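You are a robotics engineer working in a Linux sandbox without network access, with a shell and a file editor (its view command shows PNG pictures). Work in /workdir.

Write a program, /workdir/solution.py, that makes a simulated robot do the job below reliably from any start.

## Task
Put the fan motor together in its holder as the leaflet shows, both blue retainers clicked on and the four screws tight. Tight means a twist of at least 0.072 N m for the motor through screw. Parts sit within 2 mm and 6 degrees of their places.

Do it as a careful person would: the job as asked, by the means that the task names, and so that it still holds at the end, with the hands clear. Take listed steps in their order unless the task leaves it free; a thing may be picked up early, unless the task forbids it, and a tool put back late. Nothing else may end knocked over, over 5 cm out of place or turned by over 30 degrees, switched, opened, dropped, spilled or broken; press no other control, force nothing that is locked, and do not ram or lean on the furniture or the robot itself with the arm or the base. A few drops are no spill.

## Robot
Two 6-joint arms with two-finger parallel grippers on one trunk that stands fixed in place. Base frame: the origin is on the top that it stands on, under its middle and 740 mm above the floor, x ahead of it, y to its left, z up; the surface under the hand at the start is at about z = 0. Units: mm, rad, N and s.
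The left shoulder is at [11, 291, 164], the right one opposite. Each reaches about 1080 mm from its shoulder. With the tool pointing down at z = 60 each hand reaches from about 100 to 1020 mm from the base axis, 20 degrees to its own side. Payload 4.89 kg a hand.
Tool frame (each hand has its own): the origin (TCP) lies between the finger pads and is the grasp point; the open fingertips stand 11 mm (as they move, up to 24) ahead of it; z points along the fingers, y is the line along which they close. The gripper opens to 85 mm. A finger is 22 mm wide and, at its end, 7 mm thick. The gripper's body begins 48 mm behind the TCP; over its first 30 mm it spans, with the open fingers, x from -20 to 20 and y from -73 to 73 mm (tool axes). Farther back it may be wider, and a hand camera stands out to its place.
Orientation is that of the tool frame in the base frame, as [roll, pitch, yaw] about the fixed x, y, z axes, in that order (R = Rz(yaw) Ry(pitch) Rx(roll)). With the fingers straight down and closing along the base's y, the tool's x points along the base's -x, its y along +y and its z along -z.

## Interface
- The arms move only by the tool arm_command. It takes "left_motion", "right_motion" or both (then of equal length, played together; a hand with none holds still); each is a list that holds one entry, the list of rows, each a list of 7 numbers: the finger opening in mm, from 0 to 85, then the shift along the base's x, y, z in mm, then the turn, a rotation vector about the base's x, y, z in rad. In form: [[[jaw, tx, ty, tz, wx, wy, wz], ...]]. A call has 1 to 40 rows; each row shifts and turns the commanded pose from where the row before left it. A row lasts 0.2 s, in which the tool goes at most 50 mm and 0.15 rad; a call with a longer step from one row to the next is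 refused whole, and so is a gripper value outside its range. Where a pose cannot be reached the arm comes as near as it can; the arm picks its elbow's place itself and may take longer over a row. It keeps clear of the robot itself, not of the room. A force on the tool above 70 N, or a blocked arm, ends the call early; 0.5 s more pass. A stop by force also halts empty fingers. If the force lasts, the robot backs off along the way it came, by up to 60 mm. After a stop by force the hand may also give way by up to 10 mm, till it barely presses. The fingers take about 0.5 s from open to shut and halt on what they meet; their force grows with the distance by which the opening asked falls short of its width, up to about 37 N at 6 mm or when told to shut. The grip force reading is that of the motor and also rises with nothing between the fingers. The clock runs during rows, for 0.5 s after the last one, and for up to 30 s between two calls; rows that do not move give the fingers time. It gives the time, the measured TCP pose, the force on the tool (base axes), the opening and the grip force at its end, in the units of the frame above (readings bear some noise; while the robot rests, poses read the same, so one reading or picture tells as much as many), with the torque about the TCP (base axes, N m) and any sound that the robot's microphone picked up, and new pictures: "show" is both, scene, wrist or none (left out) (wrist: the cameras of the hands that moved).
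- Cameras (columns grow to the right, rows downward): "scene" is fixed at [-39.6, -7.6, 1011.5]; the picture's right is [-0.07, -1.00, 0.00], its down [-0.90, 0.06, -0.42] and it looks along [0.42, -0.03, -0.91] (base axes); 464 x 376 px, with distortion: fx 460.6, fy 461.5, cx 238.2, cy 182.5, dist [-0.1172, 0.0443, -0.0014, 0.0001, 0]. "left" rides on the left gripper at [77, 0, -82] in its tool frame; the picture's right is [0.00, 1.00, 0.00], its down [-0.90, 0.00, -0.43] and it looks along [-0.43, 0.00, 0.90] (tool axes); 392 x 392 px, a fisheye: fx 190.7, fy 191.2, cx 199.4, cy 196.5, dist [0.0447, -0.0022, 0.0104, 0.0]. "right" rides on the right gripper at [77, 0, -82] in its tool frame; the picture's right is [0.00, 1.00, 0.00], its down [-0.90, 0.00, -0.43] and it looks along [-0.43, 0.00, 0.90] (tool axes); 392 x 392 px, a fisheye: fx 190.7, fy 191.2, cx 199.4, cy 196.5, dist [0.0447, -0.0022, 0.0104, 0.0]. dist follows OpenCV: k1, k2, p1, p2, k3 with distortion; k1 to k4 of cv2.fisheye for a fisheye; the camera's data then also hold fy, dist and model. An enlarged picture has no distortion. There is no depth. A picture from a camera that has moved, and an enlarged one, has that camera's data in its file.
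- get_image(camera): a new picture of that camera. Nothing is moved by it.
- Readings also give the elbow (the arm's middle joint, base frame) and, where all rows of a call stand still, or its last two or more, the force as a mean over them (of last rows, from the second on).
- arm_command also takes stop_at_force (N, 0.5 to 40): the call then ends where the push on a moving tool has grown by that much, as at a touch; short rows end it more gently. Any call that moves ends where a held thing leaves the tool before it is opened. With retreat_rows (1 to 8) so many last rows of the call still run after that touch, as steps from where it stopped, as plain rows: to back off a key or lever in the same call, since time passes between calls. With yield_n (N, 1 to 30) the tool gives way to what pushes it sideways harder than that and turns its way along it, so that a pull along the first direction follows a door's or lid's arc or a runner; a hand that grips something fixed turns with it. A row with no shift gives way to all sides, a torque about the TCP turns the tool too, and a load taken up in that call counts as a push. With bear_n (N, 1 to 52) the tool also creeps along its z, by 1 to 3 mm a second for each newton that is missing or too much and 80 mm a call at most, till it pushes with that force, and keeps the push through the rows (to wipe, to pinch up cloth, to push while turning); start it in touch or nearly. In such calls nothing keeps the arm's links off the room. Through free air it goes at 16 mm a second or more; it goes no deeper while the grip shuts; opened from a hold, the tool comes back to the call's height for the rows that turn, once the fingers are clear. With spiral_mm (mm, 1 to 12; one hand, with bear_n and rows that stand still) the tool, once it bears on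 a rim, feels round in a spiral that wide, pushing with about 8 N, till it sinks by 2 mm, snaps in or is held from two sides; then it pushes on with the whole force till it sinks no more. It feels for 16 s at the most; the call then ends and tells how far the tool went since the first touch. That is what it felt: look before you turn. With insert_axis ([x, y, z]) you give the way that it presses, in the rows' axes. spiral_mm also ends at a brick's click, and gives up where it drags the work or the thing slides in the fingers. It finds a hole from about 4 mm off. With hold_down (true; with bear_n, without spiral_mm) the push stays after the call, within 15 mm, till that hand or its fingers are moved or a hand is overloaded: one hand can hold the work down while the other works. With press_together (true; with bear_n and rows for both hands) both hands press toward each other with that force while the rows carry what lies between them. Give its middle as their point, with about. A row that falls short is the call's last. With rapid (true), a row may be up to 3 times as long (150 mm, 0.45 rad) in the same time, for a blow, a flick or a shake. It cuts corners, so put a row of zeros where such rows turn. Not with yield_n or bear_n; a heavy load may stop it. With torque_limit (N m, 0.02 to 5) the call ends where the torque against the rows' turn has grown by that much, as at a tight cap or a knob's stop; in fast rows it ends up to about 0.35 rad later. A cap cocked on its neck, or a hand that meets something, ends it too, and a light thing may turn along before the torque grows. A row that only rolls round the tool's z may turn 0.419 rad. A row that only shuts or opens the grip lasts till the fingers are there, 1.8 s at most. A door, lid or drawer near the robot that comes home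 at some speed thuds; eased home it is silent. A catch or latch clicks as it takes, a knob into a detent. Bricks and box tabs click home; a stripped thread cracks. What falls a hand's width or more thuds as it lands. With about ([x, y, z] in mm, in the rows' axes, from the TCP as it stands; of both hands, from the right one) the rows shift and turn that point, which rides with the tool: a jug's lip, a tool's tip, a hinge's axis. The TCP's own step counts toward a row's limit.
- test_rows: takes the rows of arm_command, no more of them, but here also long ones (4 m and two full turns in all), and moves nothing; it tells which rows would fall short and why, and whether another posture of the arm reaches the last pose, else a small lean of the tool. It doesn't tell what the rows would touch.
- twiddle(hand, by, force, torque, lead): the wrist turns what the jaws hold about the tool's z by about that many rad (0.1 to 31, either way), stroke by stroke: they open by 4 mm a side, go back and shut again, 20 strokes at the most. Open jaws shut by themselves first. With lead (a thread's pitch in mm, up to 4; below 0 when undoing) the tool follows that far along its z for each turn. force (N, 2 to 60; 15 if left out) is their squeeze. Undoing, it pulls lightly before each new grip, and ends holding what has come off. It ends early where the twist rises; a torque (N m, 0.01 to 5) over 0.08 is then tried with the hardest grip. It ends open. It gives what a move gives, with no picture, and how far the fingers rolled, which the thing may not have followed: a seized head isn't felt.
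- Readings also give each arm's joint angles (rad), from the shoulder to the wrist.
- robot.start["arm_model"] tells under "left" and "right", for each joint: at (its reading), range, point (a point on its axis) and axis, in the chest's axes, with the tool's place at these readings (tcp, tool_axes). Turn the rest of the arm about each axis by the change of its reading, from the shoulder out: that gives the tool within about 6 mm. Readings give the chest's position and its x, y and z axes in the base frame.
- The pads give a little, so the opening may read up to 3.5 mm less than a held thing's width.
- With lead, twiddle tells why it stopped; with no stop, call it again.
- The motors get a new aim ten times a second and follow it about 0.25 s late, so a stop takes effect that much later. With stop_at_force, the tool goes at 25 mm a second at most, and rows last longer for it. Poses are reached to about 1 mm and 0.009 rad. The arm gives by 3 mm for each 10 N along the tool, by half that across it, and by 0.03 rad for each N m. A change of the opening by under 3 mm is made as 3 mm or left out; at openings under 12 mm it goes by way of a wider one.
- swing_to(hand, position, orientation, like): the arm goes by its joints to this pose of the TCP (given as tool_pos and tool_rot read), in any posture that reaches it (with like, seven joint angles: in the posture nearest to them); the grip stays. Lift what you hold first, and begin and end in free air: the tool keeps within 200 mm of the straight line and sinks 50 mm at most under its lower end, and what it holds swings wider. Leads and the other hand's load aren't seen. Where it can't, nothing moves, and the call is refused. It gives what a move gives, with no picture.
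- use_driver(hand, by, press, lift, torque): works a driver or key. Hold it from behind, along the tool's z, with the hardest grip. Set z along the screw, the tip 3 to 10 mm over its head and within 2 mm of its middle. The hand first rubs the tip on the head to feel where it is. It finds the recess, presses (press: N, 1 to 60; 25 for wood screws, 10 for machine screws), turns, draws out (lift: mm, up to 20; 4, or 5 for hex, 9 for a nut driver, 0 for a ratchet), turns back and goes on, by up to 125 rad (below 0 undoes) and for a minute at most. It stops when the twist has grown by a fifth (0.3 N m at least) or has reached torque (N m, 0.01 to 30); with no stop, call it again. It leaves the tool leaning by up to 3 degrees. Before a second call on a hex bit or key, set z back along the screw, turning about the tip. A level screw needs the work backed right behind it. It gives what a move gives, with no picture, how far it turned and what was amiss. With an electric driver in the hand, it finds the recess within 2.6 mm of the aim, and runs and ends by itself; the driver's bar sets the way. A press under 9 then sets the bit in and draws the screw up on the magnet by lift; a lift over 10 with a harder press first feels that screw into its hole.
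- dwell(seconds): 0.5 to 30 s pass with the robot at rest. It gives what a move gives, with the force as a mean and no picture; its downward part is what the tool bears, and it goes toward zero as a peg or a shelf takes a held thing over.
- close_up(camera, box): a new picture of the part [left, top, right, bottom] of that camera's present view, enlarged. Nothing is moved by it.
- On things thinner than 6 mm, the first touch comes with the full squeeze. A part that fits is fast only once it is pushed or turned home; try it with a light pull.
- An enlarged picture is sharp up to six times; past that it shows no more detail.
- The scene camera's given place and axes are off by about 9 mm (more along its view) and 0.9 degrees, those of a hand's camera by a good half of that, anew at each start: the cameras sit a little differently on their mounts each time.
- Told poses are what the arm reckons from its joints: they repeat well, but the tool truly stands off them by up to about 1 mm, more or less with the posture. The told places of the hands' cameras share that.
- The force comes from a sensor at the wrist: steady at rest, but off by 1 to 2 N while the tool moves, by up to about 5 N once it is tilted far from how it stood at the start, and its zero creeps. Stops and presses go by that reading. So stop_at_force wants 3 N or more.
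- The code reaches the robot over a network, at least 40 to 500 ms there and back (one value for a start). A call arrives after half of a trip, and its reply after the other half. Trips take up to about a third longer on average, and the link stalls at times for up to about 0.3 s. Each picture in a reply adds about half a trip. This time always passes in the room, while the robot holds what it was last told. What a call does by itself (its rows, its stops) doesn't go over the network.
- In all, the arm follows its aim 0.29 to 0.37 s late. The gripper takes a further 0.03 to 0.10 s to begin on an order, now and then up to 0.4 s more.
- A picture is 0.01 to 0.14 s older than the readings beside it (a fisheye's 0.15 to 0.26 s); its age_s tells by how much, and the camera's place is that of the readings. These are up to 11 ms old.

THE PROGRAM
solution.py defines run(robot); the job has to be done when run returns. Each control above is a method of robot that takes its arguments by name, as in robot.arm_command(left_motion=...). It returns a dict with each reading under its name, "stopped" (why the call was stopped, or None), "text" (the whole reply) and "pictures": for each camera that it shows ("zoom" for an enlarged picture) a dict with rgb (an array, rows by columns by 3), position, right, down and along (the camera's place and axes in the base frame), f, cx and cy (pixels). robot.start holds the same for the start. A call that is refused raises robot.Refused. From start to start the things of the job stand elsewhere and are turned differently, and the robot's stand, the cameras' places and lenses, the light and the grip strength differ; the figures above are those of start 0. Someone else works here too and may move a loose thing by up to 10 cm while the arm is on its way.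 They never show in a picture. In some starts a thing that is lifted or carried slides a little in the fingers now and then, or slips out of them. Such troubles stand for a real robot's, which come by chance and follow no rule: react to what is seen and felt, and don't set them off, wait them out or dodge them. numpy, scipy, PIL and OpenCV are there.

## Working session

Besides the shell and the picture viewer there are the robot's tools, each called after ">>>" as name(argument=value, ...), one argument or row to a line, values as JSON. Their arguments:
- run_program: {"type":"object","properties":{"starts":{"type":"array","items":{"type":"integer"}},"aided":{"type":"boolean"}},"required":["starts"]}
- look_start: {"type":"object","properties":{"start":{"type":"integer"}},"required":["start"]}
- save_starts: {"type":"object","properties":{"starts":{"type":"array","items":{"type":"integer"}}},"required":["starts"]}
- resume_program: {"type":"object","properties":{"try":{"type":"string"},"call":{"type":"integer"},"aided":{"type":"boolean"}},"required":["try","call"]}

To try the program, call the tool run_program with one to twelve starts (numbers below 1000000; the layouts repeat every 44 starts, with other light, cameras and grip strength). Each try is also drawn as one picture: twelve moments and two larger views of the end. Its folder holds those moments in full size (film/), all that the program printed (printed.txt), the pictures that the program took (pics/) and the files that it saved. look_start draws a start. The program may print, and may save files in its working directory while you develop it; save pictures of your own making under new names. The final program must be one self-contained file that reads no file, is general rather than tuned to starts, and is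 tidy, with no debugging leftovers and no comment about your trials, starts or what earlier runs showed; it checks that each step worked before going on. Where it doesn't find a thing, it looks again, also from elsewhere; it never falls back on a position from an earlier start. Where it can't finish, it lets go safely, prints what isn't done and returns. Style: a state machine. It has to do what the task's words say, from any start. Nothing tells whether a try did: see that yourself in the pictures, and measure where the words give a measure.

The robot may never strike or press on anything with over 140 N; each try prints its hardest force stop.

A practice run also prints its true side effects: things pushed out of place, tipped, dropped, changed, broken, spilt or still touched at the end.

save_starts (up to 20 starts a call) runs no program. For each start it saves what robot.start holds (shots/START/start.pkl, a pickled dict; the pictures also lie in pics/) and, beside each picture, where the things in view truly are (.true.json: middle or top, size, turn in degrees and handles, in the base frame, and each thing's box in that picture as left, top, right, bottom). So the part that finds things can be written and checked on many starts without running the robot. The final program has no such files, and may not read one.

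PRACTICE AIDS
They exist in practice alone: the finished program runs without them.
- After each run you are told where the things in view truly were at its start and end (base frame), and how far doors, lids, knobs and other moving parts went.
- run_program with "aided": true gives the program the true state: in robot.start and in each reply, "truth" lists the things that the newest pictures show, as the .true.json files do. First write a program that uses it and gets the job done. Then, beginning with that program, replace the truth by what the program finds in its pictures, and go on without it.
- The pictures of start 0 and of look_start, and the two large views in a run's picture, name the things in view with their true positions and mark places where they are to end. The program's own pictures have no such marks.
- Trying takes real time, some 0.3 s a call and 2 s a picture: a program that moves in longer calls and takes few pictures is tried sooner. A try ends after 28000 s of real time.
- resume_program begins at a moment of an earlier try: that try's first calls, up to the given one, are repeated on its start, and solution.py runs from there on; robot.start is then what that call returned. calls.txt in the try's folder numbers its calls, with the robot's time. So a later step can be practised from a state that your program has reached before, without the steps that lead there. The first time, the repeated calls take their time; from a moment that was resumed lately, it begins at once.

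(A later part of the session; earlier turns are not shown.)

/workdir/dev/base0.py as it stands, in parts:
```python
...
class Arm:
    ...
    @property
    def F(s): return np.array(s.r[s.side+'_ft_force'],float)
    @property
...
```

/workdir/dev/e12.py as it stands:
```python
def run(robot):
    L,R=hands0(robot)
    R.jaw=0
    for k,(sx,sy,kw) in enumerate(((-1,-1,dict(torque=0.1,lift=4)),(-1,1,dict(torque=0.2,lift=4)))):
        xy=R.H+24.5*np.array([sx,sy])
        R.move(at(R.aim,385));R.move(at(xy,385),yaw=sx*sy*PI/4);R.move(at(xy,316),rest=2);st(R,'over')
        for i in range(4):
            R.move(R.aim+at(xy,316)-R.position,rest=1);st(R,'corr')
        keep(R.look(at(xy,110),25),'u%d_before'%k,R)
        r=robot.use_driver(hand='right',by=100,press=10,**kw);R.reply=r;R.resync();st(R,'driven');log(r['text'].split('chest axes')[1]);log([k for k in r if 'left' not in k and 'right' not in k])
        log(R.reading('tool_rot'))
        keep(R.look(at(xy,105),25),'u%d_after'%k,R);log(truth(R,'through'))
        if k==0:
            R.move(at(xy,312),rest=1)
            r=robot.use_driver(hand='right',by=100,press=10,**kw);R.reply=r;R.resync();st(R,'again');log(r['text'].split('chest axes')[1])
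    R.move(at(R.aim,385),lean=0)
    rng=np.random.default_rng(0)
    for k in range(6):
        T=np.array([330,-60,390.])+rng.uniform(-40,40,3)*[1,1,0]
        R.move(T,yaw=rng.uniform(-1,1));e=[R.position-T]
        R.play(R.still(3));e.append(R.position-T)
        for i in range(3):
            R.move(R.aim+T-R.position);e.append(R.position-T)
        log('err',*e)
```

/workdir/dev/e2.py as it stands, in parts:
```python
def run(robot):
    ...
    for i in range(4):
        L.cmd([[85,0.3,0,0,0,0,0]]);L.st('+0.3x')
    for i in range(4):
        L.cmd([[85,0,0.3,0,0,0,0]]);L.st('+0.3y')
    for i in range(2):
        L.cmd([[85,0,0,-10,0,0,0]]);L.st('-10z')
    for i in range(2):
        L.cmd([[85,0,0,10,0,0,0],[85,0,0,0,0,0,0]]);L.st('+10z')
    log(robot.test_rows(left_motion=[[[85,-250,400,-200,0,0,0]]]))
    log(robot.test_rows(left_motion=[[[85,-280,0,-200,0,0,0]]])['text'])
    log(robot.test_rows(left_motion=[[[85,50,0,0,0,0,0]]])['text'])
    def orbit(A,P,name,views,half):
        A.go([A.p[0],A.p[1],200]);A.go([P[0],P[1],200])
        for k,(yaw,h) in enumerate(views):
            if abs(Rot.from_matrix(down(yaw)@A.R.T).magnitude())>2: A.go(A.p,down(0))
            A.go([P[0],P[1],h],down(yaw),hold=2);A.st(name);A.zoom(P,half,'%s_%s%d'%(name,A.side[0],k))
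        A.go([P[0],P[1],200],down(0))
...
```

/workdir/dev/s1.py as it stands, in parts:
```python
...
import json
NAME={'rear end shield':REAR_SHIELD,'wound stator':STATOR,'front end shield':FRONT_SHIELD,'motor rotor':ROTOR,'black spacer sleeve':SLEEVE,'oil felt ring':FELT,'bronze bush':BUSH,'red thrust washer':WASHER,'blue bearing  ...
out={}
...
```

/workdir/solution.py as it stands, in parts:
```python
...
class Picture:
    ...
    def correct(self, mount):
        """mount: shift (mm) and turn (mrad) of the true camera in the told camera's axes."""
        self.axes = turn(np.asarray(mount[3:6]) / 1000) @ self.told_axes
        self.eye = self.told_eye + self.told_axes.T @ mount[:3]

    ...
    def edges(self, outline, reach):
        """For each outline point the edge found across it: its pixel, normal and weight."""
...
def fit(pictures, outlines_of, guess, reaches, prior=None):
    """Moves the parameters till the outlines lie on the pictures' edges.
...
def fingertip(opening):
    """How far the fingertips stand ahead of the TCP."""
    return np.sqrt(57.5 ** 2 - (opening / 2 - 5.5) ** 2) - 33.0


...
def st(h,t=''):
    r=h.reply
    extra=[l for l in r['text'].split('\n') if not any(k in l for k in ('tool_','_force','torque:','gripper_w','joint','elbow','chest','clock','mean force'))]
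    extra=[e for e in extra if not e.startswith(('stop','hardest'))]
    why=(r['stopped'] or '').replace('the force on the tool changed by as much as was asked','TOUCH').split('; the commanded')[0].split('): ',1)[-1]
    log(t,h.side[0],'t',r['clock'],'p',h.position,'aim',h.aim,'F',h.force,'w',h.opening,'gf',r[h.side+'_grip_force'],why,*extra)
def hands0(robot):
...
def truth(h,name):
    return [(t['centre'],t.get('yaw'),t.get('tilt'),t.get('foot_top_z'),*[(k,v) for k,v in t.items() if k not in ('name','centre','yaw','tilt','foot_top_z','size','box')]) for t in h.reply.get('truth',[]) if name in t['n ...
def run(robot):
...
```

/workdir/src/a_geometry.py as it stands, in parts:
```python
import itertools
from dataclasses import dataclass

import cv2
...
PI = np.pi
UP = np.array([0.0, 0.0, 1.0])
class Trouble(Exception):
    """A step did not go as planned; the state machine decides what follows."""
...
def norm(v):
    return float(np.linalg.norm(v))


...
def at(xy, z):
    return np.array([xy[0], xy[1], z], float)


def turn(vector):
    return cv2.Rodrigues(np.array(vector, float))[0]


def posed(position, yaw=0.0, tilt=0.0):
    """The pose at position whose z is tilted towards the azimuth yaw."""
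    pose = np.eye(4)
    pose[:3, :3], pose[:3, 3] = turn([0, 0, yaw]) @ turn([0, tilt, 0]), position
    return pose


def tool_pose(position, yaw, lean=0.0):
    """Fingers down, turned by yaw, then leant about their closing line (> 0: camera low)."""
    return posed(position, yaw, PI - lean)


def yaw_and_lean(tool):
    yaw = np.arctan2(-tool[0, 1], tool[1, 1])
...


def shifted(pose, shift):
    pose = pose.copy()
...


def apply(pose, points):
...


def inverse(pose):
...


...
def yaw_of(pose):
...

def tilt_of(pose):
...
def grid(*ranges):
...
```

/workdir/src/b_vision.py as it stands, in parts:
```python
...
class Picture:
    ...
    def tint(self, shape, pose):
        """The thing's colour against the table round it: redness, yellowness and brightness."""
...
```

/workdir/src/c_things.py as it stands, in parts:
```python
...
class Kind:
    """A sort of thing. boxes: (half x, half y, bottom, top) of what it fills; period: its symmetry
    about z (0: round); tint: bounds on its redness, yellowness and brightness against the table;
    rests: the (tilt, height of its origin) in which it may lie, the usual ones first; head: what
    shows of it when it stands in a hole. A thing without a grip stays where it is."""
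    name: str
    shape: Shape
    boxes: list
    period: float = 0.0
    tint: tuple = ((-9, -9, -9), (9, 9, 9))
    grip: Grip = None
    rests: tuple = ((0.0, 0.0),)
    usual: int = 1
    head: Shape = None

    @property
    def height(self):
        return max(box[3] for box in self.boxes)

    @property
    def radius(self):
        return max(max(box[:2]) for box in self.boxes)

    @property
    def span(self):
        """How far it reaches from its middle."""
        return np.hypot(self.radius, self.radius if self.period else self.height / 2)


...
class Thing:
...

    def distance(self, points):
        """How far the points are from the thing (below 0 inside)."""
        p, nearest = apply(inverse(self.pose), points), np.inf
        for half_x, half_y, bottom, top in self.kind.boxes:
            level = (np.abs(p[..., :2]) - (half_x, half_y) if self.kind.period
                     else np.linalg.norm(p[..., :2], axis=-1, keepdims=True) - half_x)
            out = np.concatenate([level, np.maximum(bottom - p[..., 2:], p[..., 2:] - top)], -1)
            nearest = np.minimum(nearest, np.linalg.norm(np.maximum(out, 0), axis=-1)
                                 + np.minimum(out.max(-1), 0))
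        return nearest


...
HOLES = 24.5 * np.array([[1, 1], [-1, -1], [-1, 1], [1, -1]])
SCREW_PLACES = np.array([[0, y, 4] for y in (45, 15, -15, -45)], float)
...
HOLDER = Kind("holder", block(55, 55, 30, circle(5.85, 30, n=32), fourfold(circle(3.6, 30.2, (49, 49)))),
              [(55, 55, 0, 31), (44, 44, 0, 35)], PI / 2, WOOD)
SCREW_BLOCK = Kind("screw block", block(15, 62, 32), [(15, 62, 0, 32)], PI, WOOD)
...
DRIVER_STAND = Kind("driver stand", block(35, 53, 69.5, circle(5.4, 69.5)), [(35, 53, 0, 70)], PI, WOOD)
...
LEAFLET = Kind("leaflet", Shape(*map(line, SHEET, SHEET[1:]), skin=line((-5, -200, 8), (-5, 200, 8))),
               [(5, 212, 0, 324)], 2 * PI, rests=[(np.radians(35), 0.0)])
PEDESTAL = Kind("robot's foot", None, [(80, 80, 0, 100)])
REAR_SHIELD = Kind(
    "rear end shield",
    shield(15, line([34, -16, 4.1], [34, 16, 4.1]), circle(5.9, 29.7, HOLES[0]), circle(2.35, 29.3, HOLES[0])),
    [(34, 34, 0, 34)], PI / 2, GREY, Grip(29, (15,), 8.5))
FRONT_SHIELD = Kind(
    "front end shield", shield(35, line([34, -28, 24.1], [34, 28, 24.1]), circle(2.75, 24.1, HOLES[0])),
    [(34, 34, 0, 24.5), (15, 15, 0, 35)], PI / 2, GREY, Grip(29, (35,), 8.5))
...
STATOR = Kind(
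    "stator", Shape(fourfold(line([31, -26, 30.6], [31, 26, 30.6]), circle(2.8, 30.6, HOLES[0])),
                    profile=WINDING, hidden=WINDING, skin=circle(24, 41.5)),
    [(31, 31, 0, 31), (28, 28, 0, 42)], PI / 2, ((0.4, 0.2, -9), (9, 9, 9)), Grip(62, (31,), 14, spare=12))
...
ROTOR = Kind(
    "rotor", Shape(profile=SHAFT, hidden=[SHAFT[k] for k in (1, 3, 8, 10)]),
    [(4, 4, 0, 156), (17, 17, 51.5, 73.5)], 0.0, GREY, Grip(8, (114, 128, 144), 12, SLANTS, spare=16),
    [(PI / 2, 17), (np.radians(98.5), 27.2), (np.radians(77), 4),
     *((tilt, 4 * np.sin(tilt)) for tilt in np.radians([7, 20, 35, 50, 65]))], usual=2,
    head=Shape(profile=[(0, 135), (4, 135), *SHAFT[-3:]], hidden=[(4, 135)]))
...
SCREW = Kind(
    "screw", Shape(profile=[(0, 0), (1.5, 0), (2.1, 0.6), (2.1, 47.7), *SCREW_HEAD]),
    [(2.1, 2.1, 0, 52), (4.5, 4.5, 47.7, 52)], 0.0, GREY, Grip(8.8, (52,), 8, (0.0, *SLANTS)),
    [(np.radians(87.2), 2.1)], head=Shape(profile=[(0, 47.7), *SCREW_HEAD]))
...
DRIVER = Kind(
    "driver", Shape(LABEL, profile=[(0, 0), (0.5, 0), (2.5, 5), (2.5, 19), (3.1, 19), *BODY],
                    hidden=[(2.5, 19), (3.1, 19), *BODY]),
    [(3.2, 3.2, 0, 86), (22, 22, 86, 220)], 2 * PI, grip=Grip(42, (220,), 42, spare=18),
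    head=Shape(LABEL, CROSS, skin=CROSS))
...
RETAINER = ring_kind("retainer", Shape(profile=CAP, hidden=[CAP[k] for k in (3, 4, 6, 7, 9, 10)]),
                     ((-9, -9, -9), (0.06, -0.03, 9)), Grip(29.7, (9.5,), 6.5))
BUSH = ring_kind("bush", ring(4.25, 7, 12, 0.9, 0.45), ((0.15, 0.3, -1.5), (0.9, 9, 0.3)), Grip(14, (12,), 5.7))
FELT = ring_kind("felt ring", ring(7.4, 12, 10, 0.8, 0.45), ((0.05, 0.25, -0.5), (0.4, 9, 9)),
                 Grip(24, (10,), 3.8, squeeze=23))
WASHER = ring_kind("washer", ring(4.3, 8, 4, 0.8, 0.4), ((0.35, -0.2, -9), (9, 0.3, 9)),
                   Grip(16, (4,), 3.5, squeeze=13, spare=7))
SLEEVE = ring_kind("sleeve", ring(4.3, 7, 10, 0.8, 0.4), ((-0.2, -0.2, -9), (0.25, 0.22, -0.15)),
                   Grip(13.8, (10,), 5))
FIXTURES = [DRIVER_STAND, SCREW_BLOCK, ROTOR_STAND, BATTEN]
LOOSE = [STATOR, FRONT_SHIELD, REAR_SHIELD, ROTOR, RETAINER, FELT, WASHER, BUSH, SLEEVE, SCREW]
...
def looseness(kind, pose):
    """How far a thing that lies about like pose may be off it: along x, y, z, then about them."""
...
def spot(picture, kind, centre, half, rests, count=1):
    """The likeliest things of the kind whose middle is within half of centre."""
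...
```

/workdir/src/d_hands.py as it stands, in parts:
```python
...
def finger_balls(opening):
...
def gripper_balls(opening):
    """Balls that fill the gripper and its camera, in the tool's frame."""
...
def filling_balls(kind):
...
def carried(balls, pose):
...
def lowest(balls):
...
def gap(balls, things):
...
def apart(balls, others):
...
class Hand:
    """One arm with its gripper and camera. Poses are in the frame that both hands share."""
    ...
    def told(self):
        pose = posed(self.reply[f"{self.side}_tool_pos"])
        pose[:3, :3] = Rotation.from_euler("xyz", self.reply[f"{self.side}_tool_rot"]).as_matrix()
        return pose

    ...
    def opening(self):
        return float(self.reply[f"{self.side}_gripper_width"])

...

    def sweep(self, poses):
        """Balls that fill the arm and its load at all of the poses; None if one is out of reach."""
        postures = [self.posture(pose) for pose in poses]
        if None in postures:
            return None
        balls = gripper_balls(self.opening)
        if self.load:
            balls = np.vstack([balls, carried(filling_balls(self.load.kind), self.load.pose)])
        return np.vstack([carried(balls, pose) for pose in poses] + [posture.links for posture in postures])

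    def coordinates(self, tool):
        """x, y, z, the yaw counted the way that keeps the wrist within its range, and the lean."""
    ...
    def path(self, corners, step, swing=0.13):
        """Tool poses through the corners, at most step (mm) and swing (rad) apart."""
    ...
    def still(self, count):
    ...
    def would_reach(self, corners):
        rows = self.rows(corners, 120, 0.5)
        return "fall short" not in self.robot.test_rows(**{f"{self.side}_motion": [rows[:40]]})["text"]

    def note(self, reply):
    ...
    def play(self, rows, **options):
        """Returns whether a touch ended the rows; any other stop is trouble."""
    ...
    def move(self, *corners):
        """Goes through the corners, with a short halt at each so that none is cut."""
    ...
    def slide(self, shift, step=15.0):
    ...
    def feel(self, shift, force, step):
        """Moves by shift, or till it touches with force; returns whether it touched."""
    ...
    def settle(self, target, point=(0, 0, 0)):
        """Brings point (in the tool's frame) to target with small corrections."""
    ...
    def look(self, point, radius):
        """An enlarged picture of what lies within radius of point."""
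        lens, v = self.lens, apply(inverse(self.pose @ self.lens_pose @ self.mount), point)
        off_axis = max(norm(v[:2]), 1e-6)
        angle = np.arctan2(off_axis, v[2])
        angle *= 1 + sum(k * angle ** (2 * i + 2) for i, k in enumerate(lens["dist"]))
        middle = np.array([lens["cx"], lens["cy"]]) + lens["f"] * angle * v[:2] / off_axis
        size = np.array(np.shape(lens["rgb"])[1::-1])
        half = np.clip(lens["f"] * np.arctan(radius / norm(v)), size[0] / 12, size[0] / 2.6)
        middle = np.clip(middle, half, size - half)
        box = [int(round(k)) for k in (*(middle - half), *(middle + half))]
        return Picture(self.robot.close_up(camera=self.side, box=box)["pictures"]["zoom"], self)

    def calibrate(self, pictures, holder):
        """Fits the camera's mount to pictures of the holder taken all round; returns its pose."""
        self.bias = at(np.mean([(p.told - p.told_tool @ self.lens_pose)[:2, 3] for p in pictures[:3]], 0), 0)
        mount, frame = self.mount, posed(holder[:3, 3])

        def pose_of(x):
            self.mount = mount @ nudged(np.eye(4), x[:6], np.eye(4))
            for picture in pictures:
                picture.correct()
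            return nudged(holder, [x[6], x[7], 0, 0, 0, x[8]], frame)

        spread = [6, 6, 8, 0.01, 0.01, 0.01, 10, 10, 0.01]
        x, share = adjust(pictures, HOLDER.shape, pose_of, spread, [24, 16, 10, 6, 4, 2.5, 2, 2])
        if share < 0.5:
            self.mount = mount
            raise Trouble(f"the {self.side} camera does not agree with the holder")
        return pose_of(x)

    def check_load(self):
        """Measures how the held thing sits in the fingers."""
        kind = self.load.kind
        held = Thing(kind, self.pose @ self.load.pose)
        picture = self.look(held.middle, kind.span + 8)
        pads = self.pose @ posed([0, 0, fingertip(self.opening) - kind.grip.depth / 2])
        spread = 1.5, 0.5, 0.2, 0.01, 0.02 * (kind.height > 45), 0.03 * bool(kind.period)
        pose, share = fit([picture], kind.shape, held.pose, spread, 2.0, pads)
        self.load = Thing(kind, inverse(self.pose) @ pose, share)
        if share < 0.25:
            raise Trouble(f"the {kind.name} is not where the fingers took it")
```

```bash
cd /workdir; cat > src/e_bench.py <<'E'


# ---------------------------------------------------------------- the bench

@dataclass(eq=False)
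class Grasp:
    """The tool's pose round a thing, and the pose that the thing then has in the tool's frame."""
    tool: np.ndarray
    held: np.ndarray
    direct: bool
    hand: Hand = None


def ways_to_take(thing):
    """Grasps with their costs. In those that aren't direct the thing can only be put aside."""
    kind, grip, axis = thing.kind, thing.kind.grip, thing.pose[:3, 2]
    upright = tilt_of(thing.pose) < 0.05
    first = yaw_of(thing.pose) if upright else np.arctan2(axis[1], axis[0])
    tip, closed = fingertip(grip.width), finger_balls(grip.width)
    costs = {} if upright and kind.head else {kind.rests[0][0] + lean: 25 + 10 * abs(lean) for lean in DETOURS}
    costs.update({angle: 2 * n for n, angle in enumerate(grip.angles)})
    for yaw in first + np.arange(0, 2 * PI - 0.01, kind.period or PI / 12):
        ahead, left = turn([0, 0, yaw]).T[:2]
        for angle, height in itertools.product(costs, grip.heights):
            lean = angle - np.arctan2(axis @ ahead, axis[2])
            if abs(axis @ left) > 0.13 or abs(lean) > 1.1:
                continue
            anchor = apply(thing.pose, [0, 0, height])
            centred = tool_pose(anchor, yaw, lean) @ posed([0, 0, grip.depth - tip])
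            floor = anchor[2] - grip.depth if upright else 0.7
            for offset, lift in itertools.product((0, 4, -4, 7, -7), (0, 0.35 * grip.depth)):
                tool = shifted(centred, -offset * centred[:3, 0])
                tool = shifted(tool, (max(floor - lowest(carried(closed, tool)), 0) + lift) * UP)
                x, _, z = (anchor - tool[:3, 3]) @ tool[:3, :3]
                bite = (tip - z) / grip.depth
                if abs(x) < 9 and bite > 0.35:
                    held = posed([x, 0, z], 0, angle - PI) @ posed([0, 0, -height])
                    cost = costs[angle] + 0.8 * abs(x) + 12 * (1 - bite) + 1.5 * grip.heights.index(height)
                    yield cost + 20 * abs(axis @ left), Grasp(tool, held, angle in grip.angles)


DETOURS = np.radians([0, 15, -15, 30, -30, 45, -45])
PARKS = [(440, 310, 340), (560, 390, 420), (600, 130, 450)]
# Rounds of looking at the table: the hand (1: left, -1: right), its x and y, and its yaw.
ROUNDS = [[(1, 400, 285, 0.0), (-1, 400, -285, 0.0), (-1, 400, 0, 0.0)],
          [(1, 350, 330, 0.6), (1, 350, 60, -0.6), (-1, 350, -330, -0.6), (-1, 350, -60, 0.6)],
          [(1, 440, 240, -1.6), (1, 300, 40, 1.6), (-1, 440, -240, 1.6), (-1, 300, -40, -1.6)]]
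TILES = grid([-250, -75, 100], [-95, 95])
CELLS = grid([-50, 50], [-50, 50])


class Bench:
    """Both hands and all that is known of the table."""

    def __init__(self, robot):
        self.hands = {1: Hand(robot, "left"), -1: Hand(robot, "right")}
        self.things = [Thing(PEDESTAL, np.eye(4))]    # what stands or lies about
        self.stack = []                               # what has been put in its place
        self.ghosts = []                              # what wasn't there at a closer look
        self.tiles = {}                               # the pictures of each round

    def known(self, kind):
        return [thing for thing in self.things if thing.kind is kind]

    @property
    def obstacles(self):
        return self.things + self.stack

    def ceiling(self, point):
        """The height of what stands near point."""
        column = np.linspace(at(point, 0), at(point, 200), 21)
        return max([thing.top for thing in self.obstacles
                    if thing.kind is not LEAFLET and thing.distance(column).min() < 45], default=0)

    # -- moving

    def routes(self, hand, goal):
        """Lists of corners that lead up, across and down to goal, clear of all that is known."""
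        start = hand.pose
        for bow in (0, 90, 180):
            for lift in range(0, 330, 25):
                level = max(start[2, 3], goal[2, 3]) + lift
                up, over = (shifted(pose, (level - pose[2, 3]) * UP) for pose in (start, goal))
                x, y, z, yaw, lean = (hand.coordinates(up) + hand.coordinates(over)) / 2
                across = [up, tool_pose([x + bow, y, z], yaw, lean), over]
                balls = hand.sweep(hand.path(across, 20))
                if balls is not None and lowest(balls) > 50 and gap(balls, self.obstacles) > 10:
                    yield across + [goal]
                    break

    def make_way(self, hand, poses):
        """Sees that the other arm is clear of this one at the poses; returns whether it is."""
        other, mine = self.hands[-hand.outward], hand.sweep(poses)
        if mine is None:
            return False
        if apart(mine, other.sweep([other.pose], anyhow=True)) > 30:
            return True
        parks = [tool_pose([x, other.outward * y, z], 0) for x, y, z in PARKS]
        rooms = [min(apart(mine, other.sweep([park])), 40) for park in parks]
        room, park = max(rooms), parks[np.argmax(rooms)]
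        if room < 0 or norm((park - other.pose)[:3, 3]) < 10:
            return room >= 0
        for corners in self.routes(other, park):
            theirs = other.sweep(other.path(corners, 50))
            if (theirs is not None and apart(theirs, hand.sweep([hand.pose], anyhow=True)) > 0
                    and other.would_reach(corners)):
                other.move(*corners)
                return True
        return False

    def travel(self, hand, goal, depth=0.0):
        """Takes the hand to goal if it can get there and sink by depth; returns whether it did."""
        bottom = shifted(goal, -depth * UP)
        column = hand.sweep([goal, shifted(goal, 40 * UP), shifted(goal, 80 * UP)])
        if column is None or gap(column, self.obstacles) < 3 or not self.make_way(hand, [goal, bottom]):
            return False
        for corners in self.routes(hand, goal):
            whole = corners + [bottom]
            if self.make_way(hand, hand.path(whole, 50)) and hand.would_reach(whole):
                hand.move(*corners)
                return True
        return False

    def park(self, hand):
        return any(self.travel(hand, tool_pose([x, hand.outward * y, z], 0)) for x, y, z in PARKS)

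    # -- finding things

    def missing(self, wanted):
        return [kind for kind in dict.fromkeys(wanted) if len(self.known(kind)) < wanted.count(kind)]

    def credible(self, thing, picture):
        """Whether the thing is neither inside nor behind another, and no known ghost."""
        sight = np.linspace([*thing.middle, 0], [*picture.eye, 0], 120)
        sight[0, 3] = 0.6 * min(thing.kind.radius, 12)
        ghosts = [ghost for ghost in self.ghosts if ghost.kind is thing.kind]
        return gap(sight, self.obstacles) > 0 and gap(sight[:1], ghosts) > 0

    def add(self, thing):
        self.things.append(thing)
        if thing.kind is DRIVER_STAND:
            self.things.append(Thing(DRIVER, thing.pose @ posed([0, 0, 6], -PI / 2)))
        if thing.kind is SCREW_BLOCK:
            self.things += [Thing(SCREW, thing.pose @ posed(place)) for place in SCREW_PLACES]

    def recognise(self, tiles, wanted):
        """Adds what the tiles (picture, centre) show of the wanted things, usual rests first."""
        for usual, kind in itertools.product((True, False), [HOLDER, *FIXTURES, *LOOSE]):
            rests = kind.rests[:kind.usual] if usual else kind.rests[kind.usual:]
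            if kind in self.missing(wanted) and rests:
                found = [(thing, picture) for picture, centre in tiles for cell in CELLS
                         for thing in spot(picture, kind, centre + cell, 50, rests, 1 + (kind.span < 25))]
                for thing, picture in sorted(found, key=lambda pair: -pair[0].score):
                    if thing.score > 0.38 and kind in self.missing(wanted) and self.credible(thing, picture):
                        self.add(thing)

    def search(self, wanted):
        """Looks over the table, from ever new places, till all wanted things are known."""
        for n, posts in enumerate(ROUNDS):
            if not self.missing(wanted):
                return
            if n not in self.tiles:
                self.tiles[n] = []
                for side, x, y, yaw in posts:
                    hand = self.hands[side]
                    hand.jaw = 0.0
                    if self.travel(hand, tool_pose([x, y, 350], yaw)):
                        self.tiles[n] += [(hand.look(at(c, 0), 150), c) for c in TILES + (x, y)]
            for picture, _ in self.tiles[n]:
                picture.correct()
            self.recognise(self.tiles[n], wanted)
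        self.ghosts = []

    def find_leaflet(self):
        """It stands up at the far side, where a camera or a wrist could meet it."""
        for hand, y in itertools.product(self.hands.values(), (0, 100)):
            hand.jaw = 0.0
            if not self.known(LEAFLET) and self.travel(hand, tool_pose([380, y * hand.outward, 400], 0)):
                picture = hand.look([520, 0, 40], 380)
                found = [thing for cell in grid(range(470, 721, 60), range(-240, 241, 60))
                         for thing in spot(picture, LEAFLET, cell, 30, LEAFLET.rests)]
                self.things += sorted((t for t in found if t.score > 0.4), key=lambda t: -t.score)[:1]

    def calibrate(self, pictures, height):
        """Each hand adds three views of the holder to its pictures and fits its camera to them."""
        holder, poses = self.known(HOLDER)[0], []
        for hand in self.hands.values():
            hand.jaw, hand.shift = 85.0, np.zeros(3)
            above = at(holder.middle, height)
            heading = hand.posture(tool_pose(above, 0)).heading
            for roll in (-2 * PI / 3, 0, 2 * PI / 3):
                if self.travel(hand, tool_pose(above, heading + roll)):
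                    pictures[hand].append(hand.look(holder.middle, 90))
            if len(pictures[hand]) < 3:
                raise Trouble(f"the {hand.side} hand can't look at the holder from all sides")
            poses.append(hand.calibrate(pictures[hand], holder.pose))
        holder.pose = poses[1]
        self.hands[1].shift = at((poses[1] - poses[0])[:2, 3], 0)

    def view(self, hand, thing, height):
        """Two pictures of the thing from different sides, with the hand at height."""
        pictures, (x, y, _, yaw, _) = [], hand.coordinates(hand.pose)
        shape = thing.kind.head or thing.kind.shape
        point = apply(thing.pose, shape.middle)
        for swing in (0, 1, -1, 2, 0.5, -0.5):
            if len(pictures) < 2 and self.travel(hand, tool_pose(at(point, height), yaw + swing * PI / 2)):
                pictures.append(hand.look(point, np.linalg.norm(shape.edges[:, :3] - shape.middle, axis=1).max() + 9))
        if len(pictures) < 2:
            raise Trouble(f"the {thing.kind.name} can't be looked at from two sides")
        return pictures

    def examine(self, hand, thing, afresh):
        """Corrects the thing's pose by a close look; forgets the thing if it isn't there."""
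        kind = thing.kind
        stands = kind.head and tilt_of(thing.pose) < 0.05
        point = apply(thing.pose, kind.head.middle) if stands else thing.middle
        picture = hand.look(point, (3 * kind.radius if stands else kind.span) + 12)
        found = [measure([picture], kind, thing.pose, 8, looseness(kind, thing.pose))]
        if afresh and not stands:
            found += spot(picture, kind, thing.middle, 10, kind.rests)
        best = max(found, key=lambda t: t.score + 0.1 * (tilt_of(t.pose) < 0.05))
        if best.score < 0.4:
            self.things.remove(thing)
            self.ghosts.append(thing)
            raise Trouble(f"the {kind.name} is no longer where it was seen")
        thing.pose = best.pose
        if afresh and tilt_of(thing.pose) > 0.05:
            for side in (70, -70):
                if self.travel(hand, shifted(hand.pose, side * hand.pose[:3, 1])):
                    pictures = [picture, hand.look(point, kind.span + 12)]
                    thing.pose, _ = fit(pictures, kind.shape, thing.pose, (3, 3, 3, 0.15, 0.15, 0.15), 4.0)
                    break

    # -- taking and leaving things

    def grasps(self, thing):
        """The grasps that keep clear of the other things, best first."""
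        grip, order = thing.kind.grip, itertools.count()
        near = [other for other in self.obstacles if other is not thing and other.distance(thing.middle) < 350]
        balls = np.vstack([gripper_balls(grip.width + grip.spare), finger_balls(grip.width)])
        heap = [(cost, next(order), grasp) for cost, grasp in ways_to_take(thing)]
        heapq.heapify(heap)
        while heap:
            cost, _, grasp = heapq.heappop(heap)
            if grasp.hand:
                yield grasp
                continue
            column = np.vstack([carried(balls, shifted(grasp.tool, z * UP)) for z in (0, 10, 25, 45, 70)])
            room = min(gap(column, near), lowest(column) + 12, 12)
            for hand in self.hands.values():
                effort = hand.effort(grasp.tool)
                if room > 0.5 and effort < np.inf:
                    total = cost + effort + 30 / (1 + room) - 30 / 13
                    heapq.heappush(heap, (total, next(order), replace(grasp, hand=hand)))

    def approach(self, thing):
        """Brings a hand above the best grasp that it can reach, and returns that."""
        grip, refused = thing.kind.grip, set()
        for grasp in self.grasps(thing):
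            hand, attitude = grasp.hand, (grasp.hand, *np.round(yaw_and_lean(grasp.tool), 2))
            if attitude not in refused and len(refused) < 150:
                height = max(thing.top + 25, 60) - lowest(carried(finger_balls(grip.width), grasp.tool))
                hand.jaw = min(grip.width + grip.spare, 85)
                if self.travel(hand, shifted(grasp.tool, height * UP), height):
                    return grasp
                refused.add(attitude)
        raise Trouble(f"neither hand can get at the {thing.kind.name}")

    def aim_at(self, thing):
        """Approaches and examines the thing till the hand stands right above its grasp."""
        grasp = self.approach(thing)
        for afresh in (True, False, False):
            before = grasp
            self.examine(grasp.hand, thing, afresh)
            grasp = self.approach(thing)
            if (grasp.hand is before.hand and norm((grasp.tool - before.tool)[:3, 3]) < 5
                    and norm((grasp.tool - before.tool)[:3, :3]) < 0.1):
                break
        return grasp

    def take(self, thing, grasp):
        hand, kind, grip = grasp.hand, thing.kind, thing.kind.grip
        hover, goal = hand.pose[2, 3], grasp.tool[:3, 3]
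        above = goal + (grip.depth + 6) * UP
        hand.settle(at(goal, hover))
        if hand.feel(above - hand.pose[:3, 3], 5, 5):
            raise Trouble(f"the fingers met something above the {kind.name}")
        hand.settle(above)
        on_table = lowest(carried(finger_balls(grip.width), grasp.tool)) < 1.5
        if hand.feel(goal - 2.5 * on_table * UP - hand.pose[:3, 3], 4, 0.8 if on_table else 1.5):
            if hand.pose[2, 3] > goal[2] + 2:
                raise Trouble(f"the fingers met something at the {kind.name}")
            hand.slide(0.7 * UP)
        hand.grip(grip.squeeze)
        if abs(hand.opening - grip.width + 0.8) > 2.8:
            raise Trouble(f"the fingers did not close on the {kind.name}")
        miss = (goal - hand.pose[:3, 3]) @ grasp.tool[:3, :3]
        hand.load = Thing(kind, shifted(grasp.held, miss * [1, 0, 1]))
        self.things.remove(thing)
        self.tiles = {}
        hand.slide((hover - hand.pose[2, 3]) * UP, 10)
        hand.check_load()

    def bring(self, hand, poses, height):
        """Brings the held thing to height above that of the poses which suits the arm best."""
        def tool_for(pose):
            return shifted(pose, (height - pose[2, 3]) * UP) @ inverse(hand.load.pose)

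        for pose in sorted(poses, key=lambda pose: hand.effort(tool_for(pose))):
            if self.travel(hand, tool_for(pose), height - pose[2, 3]):
                hand.check_load()
                hand.move(tool_for(pose))
                return pose
        raise Trouble(f"the {hand.load.kind.name} can't be brought to its place")

    def lower(self, hand, entry, home):
        """Feels the held thing's foot down from entry to home, trying round about where it sticks."""
        foot, height = hand.load.pose[:3, 3], entry[2] + 2.5
        hand.settle(at(entry, hand.foot[2]), foot)
        if hand.feel(at(entry, height + 2) - hand.foot, 5, 4):
            height = hand.foot[2] + 2.5
        offset, centre, deepest, around = np.zeros(3), np.zeros(3), np.inf, iter(())
        while offset is not None:
            share = np.clip((entry[2] - height) / (entry[2] - home[2]), 0, 1)
            hand.settle(at(entry + share * (home - entry), height) + centre + offset, foot)
            hand.feel(home + centre + offset - 1.5 * UP - hand.foot, 5, 1.3)
            if hand.foot[2] < home[2] + 1.8:
                return
            if hand.foot[2] < deepest - 2:
                centre, deepest, around = centre + offset, hand.foot[2], iter(AROUND)
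            height, offset = hand.foot[2] + 2.5, next(around, None)
            hand.slide(2.5 * UP)
        raise Trouble(f"the {hand.load.kind.name} does not go into its place")

    def let_go(self, hand):
        """Opens the fingers and lifts them clear; returns the thing as it was left."""
        thing = Thing(hand.load.kind, hand.pose @ hand.load.pose)
        hand.load = None
        hand.grip(thing.kind.grip.width + thing.kind.grip.spare)
        hand.slide((max(self.ceiling(thing.middle), thing.top) + 20 - hand.tips) * UP)
        return thing

    def put_aside(self, hand):
        """Sets the held thing down on a free spot, in its usual rest."""
        kind = hand.load.kind
        tilt, z = kind.rests[0]
        spots = grid(range(200, 461, 20), range(-260, 261, 20), [10])
        rooms = np.min([thing.distance(spots) for thing in self.obstacles], 0)
        middle = spots[np.argmax(np.minimum(rooms, kind.span + 45) + hand.outward * spots[:, 1] / 100)]
        poses = [posed([0, 0, z], yaw, tilt) for yaw in np.arange(8) * PI / 4]
        poses = [shifted(pose, at(middle - Thing(kind, pose).middle, 0)) for pose in poses]
        home = self.bring(hand, poses, z + 55)[:3, 3]
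        self.lower(hand, home + 5 * UP, home)
        thing = self.let_go(hand)
        self.things.append(Thing(kind, posed(at(thing.pose[:3, 3], z), hand.coordinates(hand.pose)[3], tilt)))


AROUND = [radius * np.array([np.cos(a), np.sin(a), 0])
          for radius, n in ((1.1, 6), (2.2, 10)) for a in np.arange(n) * 2 * PI / n]
E
cat > src/f_job.py <<'E'


# ---------------------------------------------------------------- the job

@dataclass
class Step:
    """A part, the thing on whose axis it goes, the height of its foot when home and where it first
    meets the others, how far it is left to slide down by itself, and the hole that it goes into."""
    kind: Kind
    on: Kind
    foot: float
    entry: float
    slide: float = 0.0
    hole: tuple = (0.0, 0.0)


STEPS = [
    Step(REAR_SHIELD, HOLDER, 30, 35),
    Step(BUSH, REAR_SHIELD, 40, 45),
    Step(FELT, REAR_SHIELD, 40, 52),
    Step(RETAINER, REAR_SHIELD, 46, 49),
    Step(WASHER, REAR_SHIELD, 54.5, 57),
    Step(STATOR, REAR_SHIELD, 49, 60),
    Step(ROTOR, REAR_SHIELD, 8, 58),
    Step(SLEEVE, REAR_SHIELD, 81, 164, slide=10),
    Step(WASHER, REAR_SHIELD, 91, 164, slide=4),
    Step(FRONT_SHIELD, STATOR, 76, 144),
    *(Step(SCREW, FRONT_SHIELD, 57, 100.3, hole=hole) for hole in HOLES),
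    Step(DRIVER, DRIVER_STAND, 6, 70),
    Step(BUSH, FRONT_SHIELD, 106, 164),
    Step(FELT, FRONT_SHIELD, 106, 118),
    Step(RETAINER, FRONT_SHIELD, 112, 157),
]
SHAFT_ENTRY = 140    # a part that meets the others higher than this goes over the shaft
TIGHT_HEAD = 104     # the height of a screw's head when it is driven home
TORQUE = 0.1
PATIENCE = 8         # troubles borne within one step

State = Enum("State", "SURVEY FIND PICK PUT_ASIDE TIGHTEN PLACE CLICK CONFIRM RECOVER FINISH")


class Job:
    """The state machine: each state is a method that does its work and returns the next state."""

    def __init__(self, robot):
        self.robot, self.bench = robot, Bench(robot)
        self.hand = self.bench.hands[-1]    # the one that worked last
        self.done, self.troubles, self.surveyed = 0, 0, False
        self.shaft_top, self.tight = None, []

    def run(self):
        state = State.SURVEY
        while state:
            try:
                state = getattr(self, state.name.lower())()
            except (Trouble, self.robot.Refused) as trouble:
                print(f"{state.name.lower()}: {trouble}")
                self.troubles += 1
                state = State.RECOVER if self.troubles < PATIENCE else State.FINISH

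    @property
    def step(self):
        return STEPS[self.done]

    @property
    def wanted(self):
        return FIXTURES + [step.kind for step in STEPS[self.done:]]

    def fitted(self, kind):
        return [thing for thing in self.bench.obstacles if thing.kind is kind][-1]

    @property
    def home(self):
        """The pose in which the present step's part is to end."""
        base = self.fitted(self.step.on).pose
        return posed(at(apply(base, [*self.step.hole, 0]), self.step.foot), yaw_of(base))

    def sight(self, kind, pose):
        """The part near pose in the stack, measured from two sides."""
        height = max(self.bench.ceiling(pose[:3, 3]), Thing(kind, pose).top) + 45
        pictures = self.bench.view(self.hand, Thing(kind, pose), height)
        return measure(pictures, kind, pose, 1.5 + 0.03 * kind.height,
                       (1.5, 1.5, 2, 0.02, 0.02, 0.03 * bool(kind.period)))

    def survey(self):
        bench = self.bench
        bench.search([HOLDER])
        if not bench.known(HOLDER):
            raise Trouble("the holder is nowhere to be seen")
        pictures = {hand: [] for hand in bench.hands.values()}
        bench.calibrate(pictures, 240)
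        bench.find_leaflet()
        bench.search(self.wanted)
        bench.calibrate(pictures, 115)
        self.surveyed = True
        return State.FIND

    def find(self):
        if self.done == len(STEPS):
            return State.FINISH
        kind = self.step.kind
        if not self.bench.known(kind):
            self.bench.search(self.wanted)
        if not self.bench.known(kind):
            raise Trouble(f"no {kind.name} is to be seen")
        if self.step.entry > SHAFT_ENTRY:
            rotor = self.sight(ROTOR, posed(at(self.home[:3, 3], 8)))
            self.shaft_top = apply(rotor.pose, [0, 0, ROTOR.height])
        return State.PICK

    def pick(self):
        bench = self.bench
        thing = min(bench.known(self.step.kind), key=lambda thing: norm(thing.middle - self.home[:3, 3]))
        grasp = bench.aim_at(thing)
        self.hand = grasp.hand
        bench.take(thing, grasp)
        if not grasp.direct:
            return State.PUT_ASIDE
        return State.TIGHTEN if thing.kind is DRIVER else State.PLACE

    def put_aside(self):
        self.bench.put_aside(self.hand)
        return State.PICK

    def tighten(self):
        bench, hand = self.bench, self.hand
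        screws = [thing for thing in bench.stack if thing.kind is SCREW and thing not in self.tight]
        if not screws:
            return State.PLACE
        head, height = apply(screws[0].pose, [0, 0, SCREW.height]), bench.ceiling(screws[0].middle) + 15
        bench.bring(hand, [posed(head, hand.coordinates(hand.pose)[3])], height)
        tip = hand.load.pose[:3, 3]
        if hand.feel(head + 9 * UP - hand.foot, 5, 5):
            raise Trouble("the driver met something above the screw")
        hand.settle(head + 6 * UP, tip)
        stopped = hand.note(self.robot.use_driver(hand=hand.side, by=100, press=10, lift=4, torque=TORQUE))
        depth = hand.foot[2]
        hand.slide((height - depth) * UP, 10)
        if "twist" not in stopped or depth > TIGHT_HEAD + 1:
            raise Trouble(f"the screw did not come tight: {stopped}")
        self.tight.append(screws[0])
        return State.TIGHTEN

    def place(self):
        bench, hand, step, home = self.bench, self.hand, self.step, self.home
        if step.kind is SCREW:
            yaws = np.arctan2(step.hole[1], step.hole[0]) + PI + np.array([0, 0.3, -0.3])
        else:
            yaws = {DRIVER: [-PI / 2], ROTOR: np.arange(8) * PI / 4}.get(step.kind, np.arange(4) * PI / 2)
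        end = home[:3, 3] + step.slide * UP
        bench.bring(hand, [posed(end, yaw_of(home) + yaw) for yaw in yaws], bench.ceiling(end) + 15)
        bench.lower(hand, at(self.shaft_top if step.entry > SHAFT_ENTRY else end, step.entry), end)
        bench.let_go(hand)
        return State.CLICK if step.kind is RETAINER else State.CONFIRM

    def click(self):
        """Presses on the retainer's collar with the fingers a little apart, the shaft between them."""
        hand, top = self.hand, self.home[:3, 3] + RETAINER.height * UP
        hover, hand.heard = hand.pose[2, 3], ""
        hand.grip(12)
        tips = [0, 0, fingertip(hand.opening)]
        hand.settle(at(top, hand.tips), tips)
        if hand.feel(top + 4 * UP - apply(hand.pose, tips), 5, 4):
            raise Trouble("the fingers met something above the retainer")
        hand.settle(top + 3 * UP, tips)
        if not hand.feel(-6 * UP, 5, 1):
            raise Trouble("the fingers did not meet the retainer")
        for force in (15, 25, 35, 45, 52):
            if "snap" not in hand.heard:
                hand.play(hand.still(6), bear_n=force)
        hand.slide((hover - hand.pose[2, 3]) * UP)
        if "snap" not in hand.heard:
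            raise Trouble("the retainer did not click")
        return State.CONFIRM

    def confirm(self):
        kind, home = self.step.kind, self.home
        if kind is DRIVER:
            home = home @ posed(0.0, -PI / 2)
        thing = self.sight(kind, home)
        miss = thing.middle - Thing(kind, home).middle
        if thing.score < 0.25 or norm(miss[:2]) > 2 + 0.03 * kind.height or abs(miss[2]) > 2:
            raise Trouble(f"the {kind.name} does not sit in its place")
        self.bench.stack.append(thing)
        self.done, self.troubles = self.done + 1, 0
        return State.FIND

    def recover(self):
        bench = self.bench
        bench.tiles = {}
        for hand in bench.hands.values():
            if hand.tips < 200:
                hand.slide((200 - hand.tips) * UP)
        if not self.surveyed:
            return State.SURVEY
        if self.hand.load:
            return State.FINISH
        return State.FIND

    def finish(self):
        for step in STEPS[self.done:]:
            print(f"not done: {step.kind.name}")
        for hand in self.bench.hands.values():
            self.bench.park(hand)


def run(robot):
    Job(robot).run()
E
python - <<'E'
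p='/workdir/src/a_geometry.py'; s=open(p).read()
s=s.replace("import itertools\nfrom dataclasses import dataclass\n","import heapq\nimport itertools\nfrom dataclasses import dataclass, replace\nfrom enum import Enum\n")
open(p,'w').write(s)
p='/workdir/src/c_things.py'; s=open(p).read()
s=s.replace('''    def distance(self, points):
''','''    @property
    def top(self):
        rise, slant = self.pose[2, 2], np.sin(tilt_of(self.pose))
        return self.pose[2, 3] + max(max(low * rise, top * rise) + x * slant for x, _, low, top in self.kind.boxes)

    def distance(self, points):
''')
open(p,'w').write(s)
p='/workdir/src/d_hands.py'; s=open(p).read()
s=s.replace('''    def sweep(self, poses):
        """Balls that fill the arm and its load at all of the poses; None if one is out of reach."""
        postures = [self.posture(pose) for pose in poses]
        if None in postures:
            return None
        balls = gripper_balls(self.opening)
        if self.load:
            balls = np.vstack([balls, carried(filling_balls(self.load.kind), self.load.pose)])
        return np.vstack([carried(balls, pose) for pose in poses] + [posture.links for posture in postures])
''','''    def sweep(self, poses, anyhow=False):
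        """Balls that fill the arm and its load at all of the poses; None if one is out of reach."""
        postures = [self.posture(pose) for pose in poses]
        if None in postures and not anyhow:
            return None
        balls = gripper_balls(max(self.opening, self.jaw))
        if self.load:
            balls = np.vstack([balls, carried(filling_balls(self.load.kind), self.load.pose)])
        return np.vstack([carried(balls, pose) for pose in poses] + [p.links for p in postures if p])

    def effort(self, tool):
        """What a pose costs: the way there, a stretched or cramped arm, a wrist near the end of its
        range, and links that stand out beyond the robot's side, where the room isn't known."""
        posture = self.posture(tool)
        if not posture:
            return np.inf
        way = np.abs(self.coordinates(tool) - self.coordinates(self.pose)) @ [0.002, 0.002, 0, 0.7, 0.7]
        reach = norm((posture.links[-1, :3] - self.base)[:2])
        beyond = np.abs(posture.links[:, 1]).max() - abs(self.base[1]) - 60
        return (way + max(reach - 450, 0) / 50 + max(260 - reach, 0) / 15
                + 15 * max(abs(posture.roll) - 2.5, 0) + max(beyond, 0) / 4)
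''')
open(p,'w').write(s)
E
cat > dev/tail.py <<'E'


# ======================================================== development only
import pickle as _pickle, time as _time, traceback as _tb, sys as _sys
np.set_printoptions(precision=2, suppress=True, linewidth=220)
_LOG = open('log.txt', 'w'); _META = []; _N = [0]; _JOB = [None]; _TRUTH = {}; _CLOCK = [0.0]
_NAME = {'rear end shield': REAR_SHIELD, 'wound stator': STATOR, 'front end shield': FRONT_SHIELD, 'motor rotor': ROTOR, 'black spacer sleeve': SLEEVE,
         'oil felt ring': FELT, 'bronze bush': BUSH, 'red thrust washer': WASHER, 'blue bearing retainer': RETAINER, 'motor through screw': SCREW}
def log(*a): print('%4d %6.1f' % (_N[0], _CLOCK[0]), *a, file=_LOG, flush=True)
def _show(t):
    p = t.pose
    return '%s foot %s mid %s yaw %.1f tilt %.1f sc %.2f' % (t.kind.name, p[:3, 3], t.middle, np.degrees(yaw_of(p)), np.degrees(tilt_of(p)), t.score)
def _true(kind, point):
    c = [t for t in _TRUTH.get('now', []) if _NAME.get(t['name']) is kind or (kind is DRIVER and 'driver' in t['name'])]
    if not c: return ''
    t = min(c, key=lambda t: norm(np.subtract(t['centre'], point)))
    return '| TRUE %s yaw %s tilt %s z %s d=%s' % (t['centre'], t.get('yaw'), t.get('tilt'), t.get('foot_top_z'), np.subtract(point, t['centre']))
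class _Robot:
    def __init__(s, r): s._r = r; s.start = r.start; s.Refused = r.Refused
    def __getattr__(s, name):
        f = getattr(s._r, name)
        def call(**k):
            _N[0] += 1
            try: r = f(**k)
            except s.Refused as e:
                log('  REFUSED', name, e); raise
            _CLOCK[0] = r.get('clock', _CLOCK[0])
            if name == 'close_up': _TRUTH['now'] = r.get('truth', [])
            elif name == 'test_rows':
                if 'short' in r['text']: log('  test', r['text'][:200])
            else:
                side = k.get('hand') or ('left' if 'left_motion' in k else 'right')
                why = (r['stopped'] or '').replace('the force on the tool changed by as much as was asked', 'TOUCH').split('; the commanded')[0].split('): ', 1)[-1]
                log('   .', name[:3], side[0], len(k.get(side + '_motion', [[]])[0]), {a: b for a, b in k.items() if 'motion' not in a} or '', np.array(r[side + '_tool_pos']), 'F', np.array(r[side + '_ft_force']),
                    'w', r[side + '_gripper_width'], 'g', r[side + '_grip_force'], why, r.get('heard') or '', r.get('turned') or '')
                if name == 'use_driver': log('   text', [l for l in r['text'].split('\n') if not any(q in l for q in ('tool_', '_force', 'torque:', 'gripper_w', 'joint', 'elbow', 'chest', 'clock'))])
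            return r
        return call
def _wrap(owner, name, after=None, before=None):
    f = getattr(owner, name)
    def g(*a, **k):
        if before: before(*a, **k)
        try: r = f(*a, **k)
        except Trouble as e:
            if after and name in ('check_load',): after(None, *a, **k)
            raise
        if after: after(r, *a, **k)
        return r
    setattr(owner, name, g)
def _look(p, h, point, radius):
    _META.append(dict(n=_N[0], side=h.side, told=h.told, opening=h.opening, mount=h.mount, bias=h.bias, shift=h.shift, point=np.array(point), radius=radius, who=_sys._getframe(2).f_code.co_name,
                      load=h.load and (h.load.kind.name, h.load.pose), truth=_TRUTH['now'], step=_JOB[0].done))
    _pickle.dump(_META, open('meta.pkl', 'wb'))
_wrap(Hand, 'look', _look)
_wrap(Hand, 'calibrate', lambda r, h, *a: log('calibrated', h.side, h.mount[:3, 3], Rotation.from_matrix(h.mount[:3, :3]).as_rotvec() * 1000, 'bias', h.bias, 'holder', r[:2, 3], np.degrees(yaw_of(r))))
def _load(r, h):
    t = Thing(h.load.kind, h.pose @ h.load.pose, h.load.score)
    log('load', h.side, 'in tool', h.load.pose[:3, 3], _show(t), _true(t.kind, t.middle))
_wrap(Hand, 'check_load', _load, lambda h: log('  nominal', h.load.pose[:3, 3]))
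_wrap(Bench, 'add', lambda r, b, t: log('found', _show(t)))
_wrap(Bench, 'find_leaflet', lambda r, b: log('leaflet', [_show(t) for t in b.known(LEAFLET)]))
_wrap(Bench, 'examine', lambda r, b, h, t, a: log('examined', _show(t), _true(t.kind, t.middle)))
_wrap(Bench, 'approach', lambda r, b, t: log('grasp', r.hand.side, r.tool[:3, 3], np.degrees(yaw_and_lean(r.tool)), 'held', r.held[:3, 3], '' if r.direct else 'INDIRECT'))
_wrap(Bench, 'lower', lambda r, b, h, e, home: log('lowered foot', h.foot, 'home', home))
_wrap(Job, 'sight', lambda r, j, k, p: log('sighted', _show(r), 'miss', r.middle - Thing(k, p).middle, _true(k, r.middle)))
_measure = measure
def measure(pictures, kind, *a):
    t = _measure(pictures, kind, *a)
    log('  measure', kind.name, '%.2f' % t.score, 'tint', pictures[0].tint(kind.shape, t.pose))
    return t
for _s in State:
    def _b(j, _s=_s):
        log('== STATE', _s.name, j.done, STEPS[j.done].kind.name if j.done < len(STEPS) else '', 'cpu %.0f' % _time.process_time())
        _pickle.dump(dict(state=_s.name, done=j.done, hand=j.hand.outward, things=[(t.kind.name, t.pose) for t in j.bench.things], stack=[(t.kind.name, t.pose) for t in j.bench.stack]), open('state_%d.pkl' % _N[0], 'wb'))
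    _wrap(Job, _s.name.lower(), None, _b)
_print = print
def print(*a, **k):
    _print(*a, **k)
    if 'file' not in k: log('PRINT', *a)
def run(robot):
    job = _JOB[0] = Job(_Robot(robot))
    try: job.run()
    except Exception:
        log(_tb.format_exc()); raise
    log('END done', job.done, 'cpu %.0f' % _time.process_time())
E
cat > build.sh <<'E'
#!/bin/sh
cd /workdir
if [ "$1" = final ]; then cat src/[a-z]_*.py > solution.py; else cat src/[a-z]_*.py dev/tail.py > solution.py; fi
python -m py_compile solution.py && wc -l solution.py
E
chmod +x build.sh; ./build.sh; python -m pyflakes solution.py 2>&1 | head
```

```text
1442 solution.py
python3.13: No module named pyflakes
```

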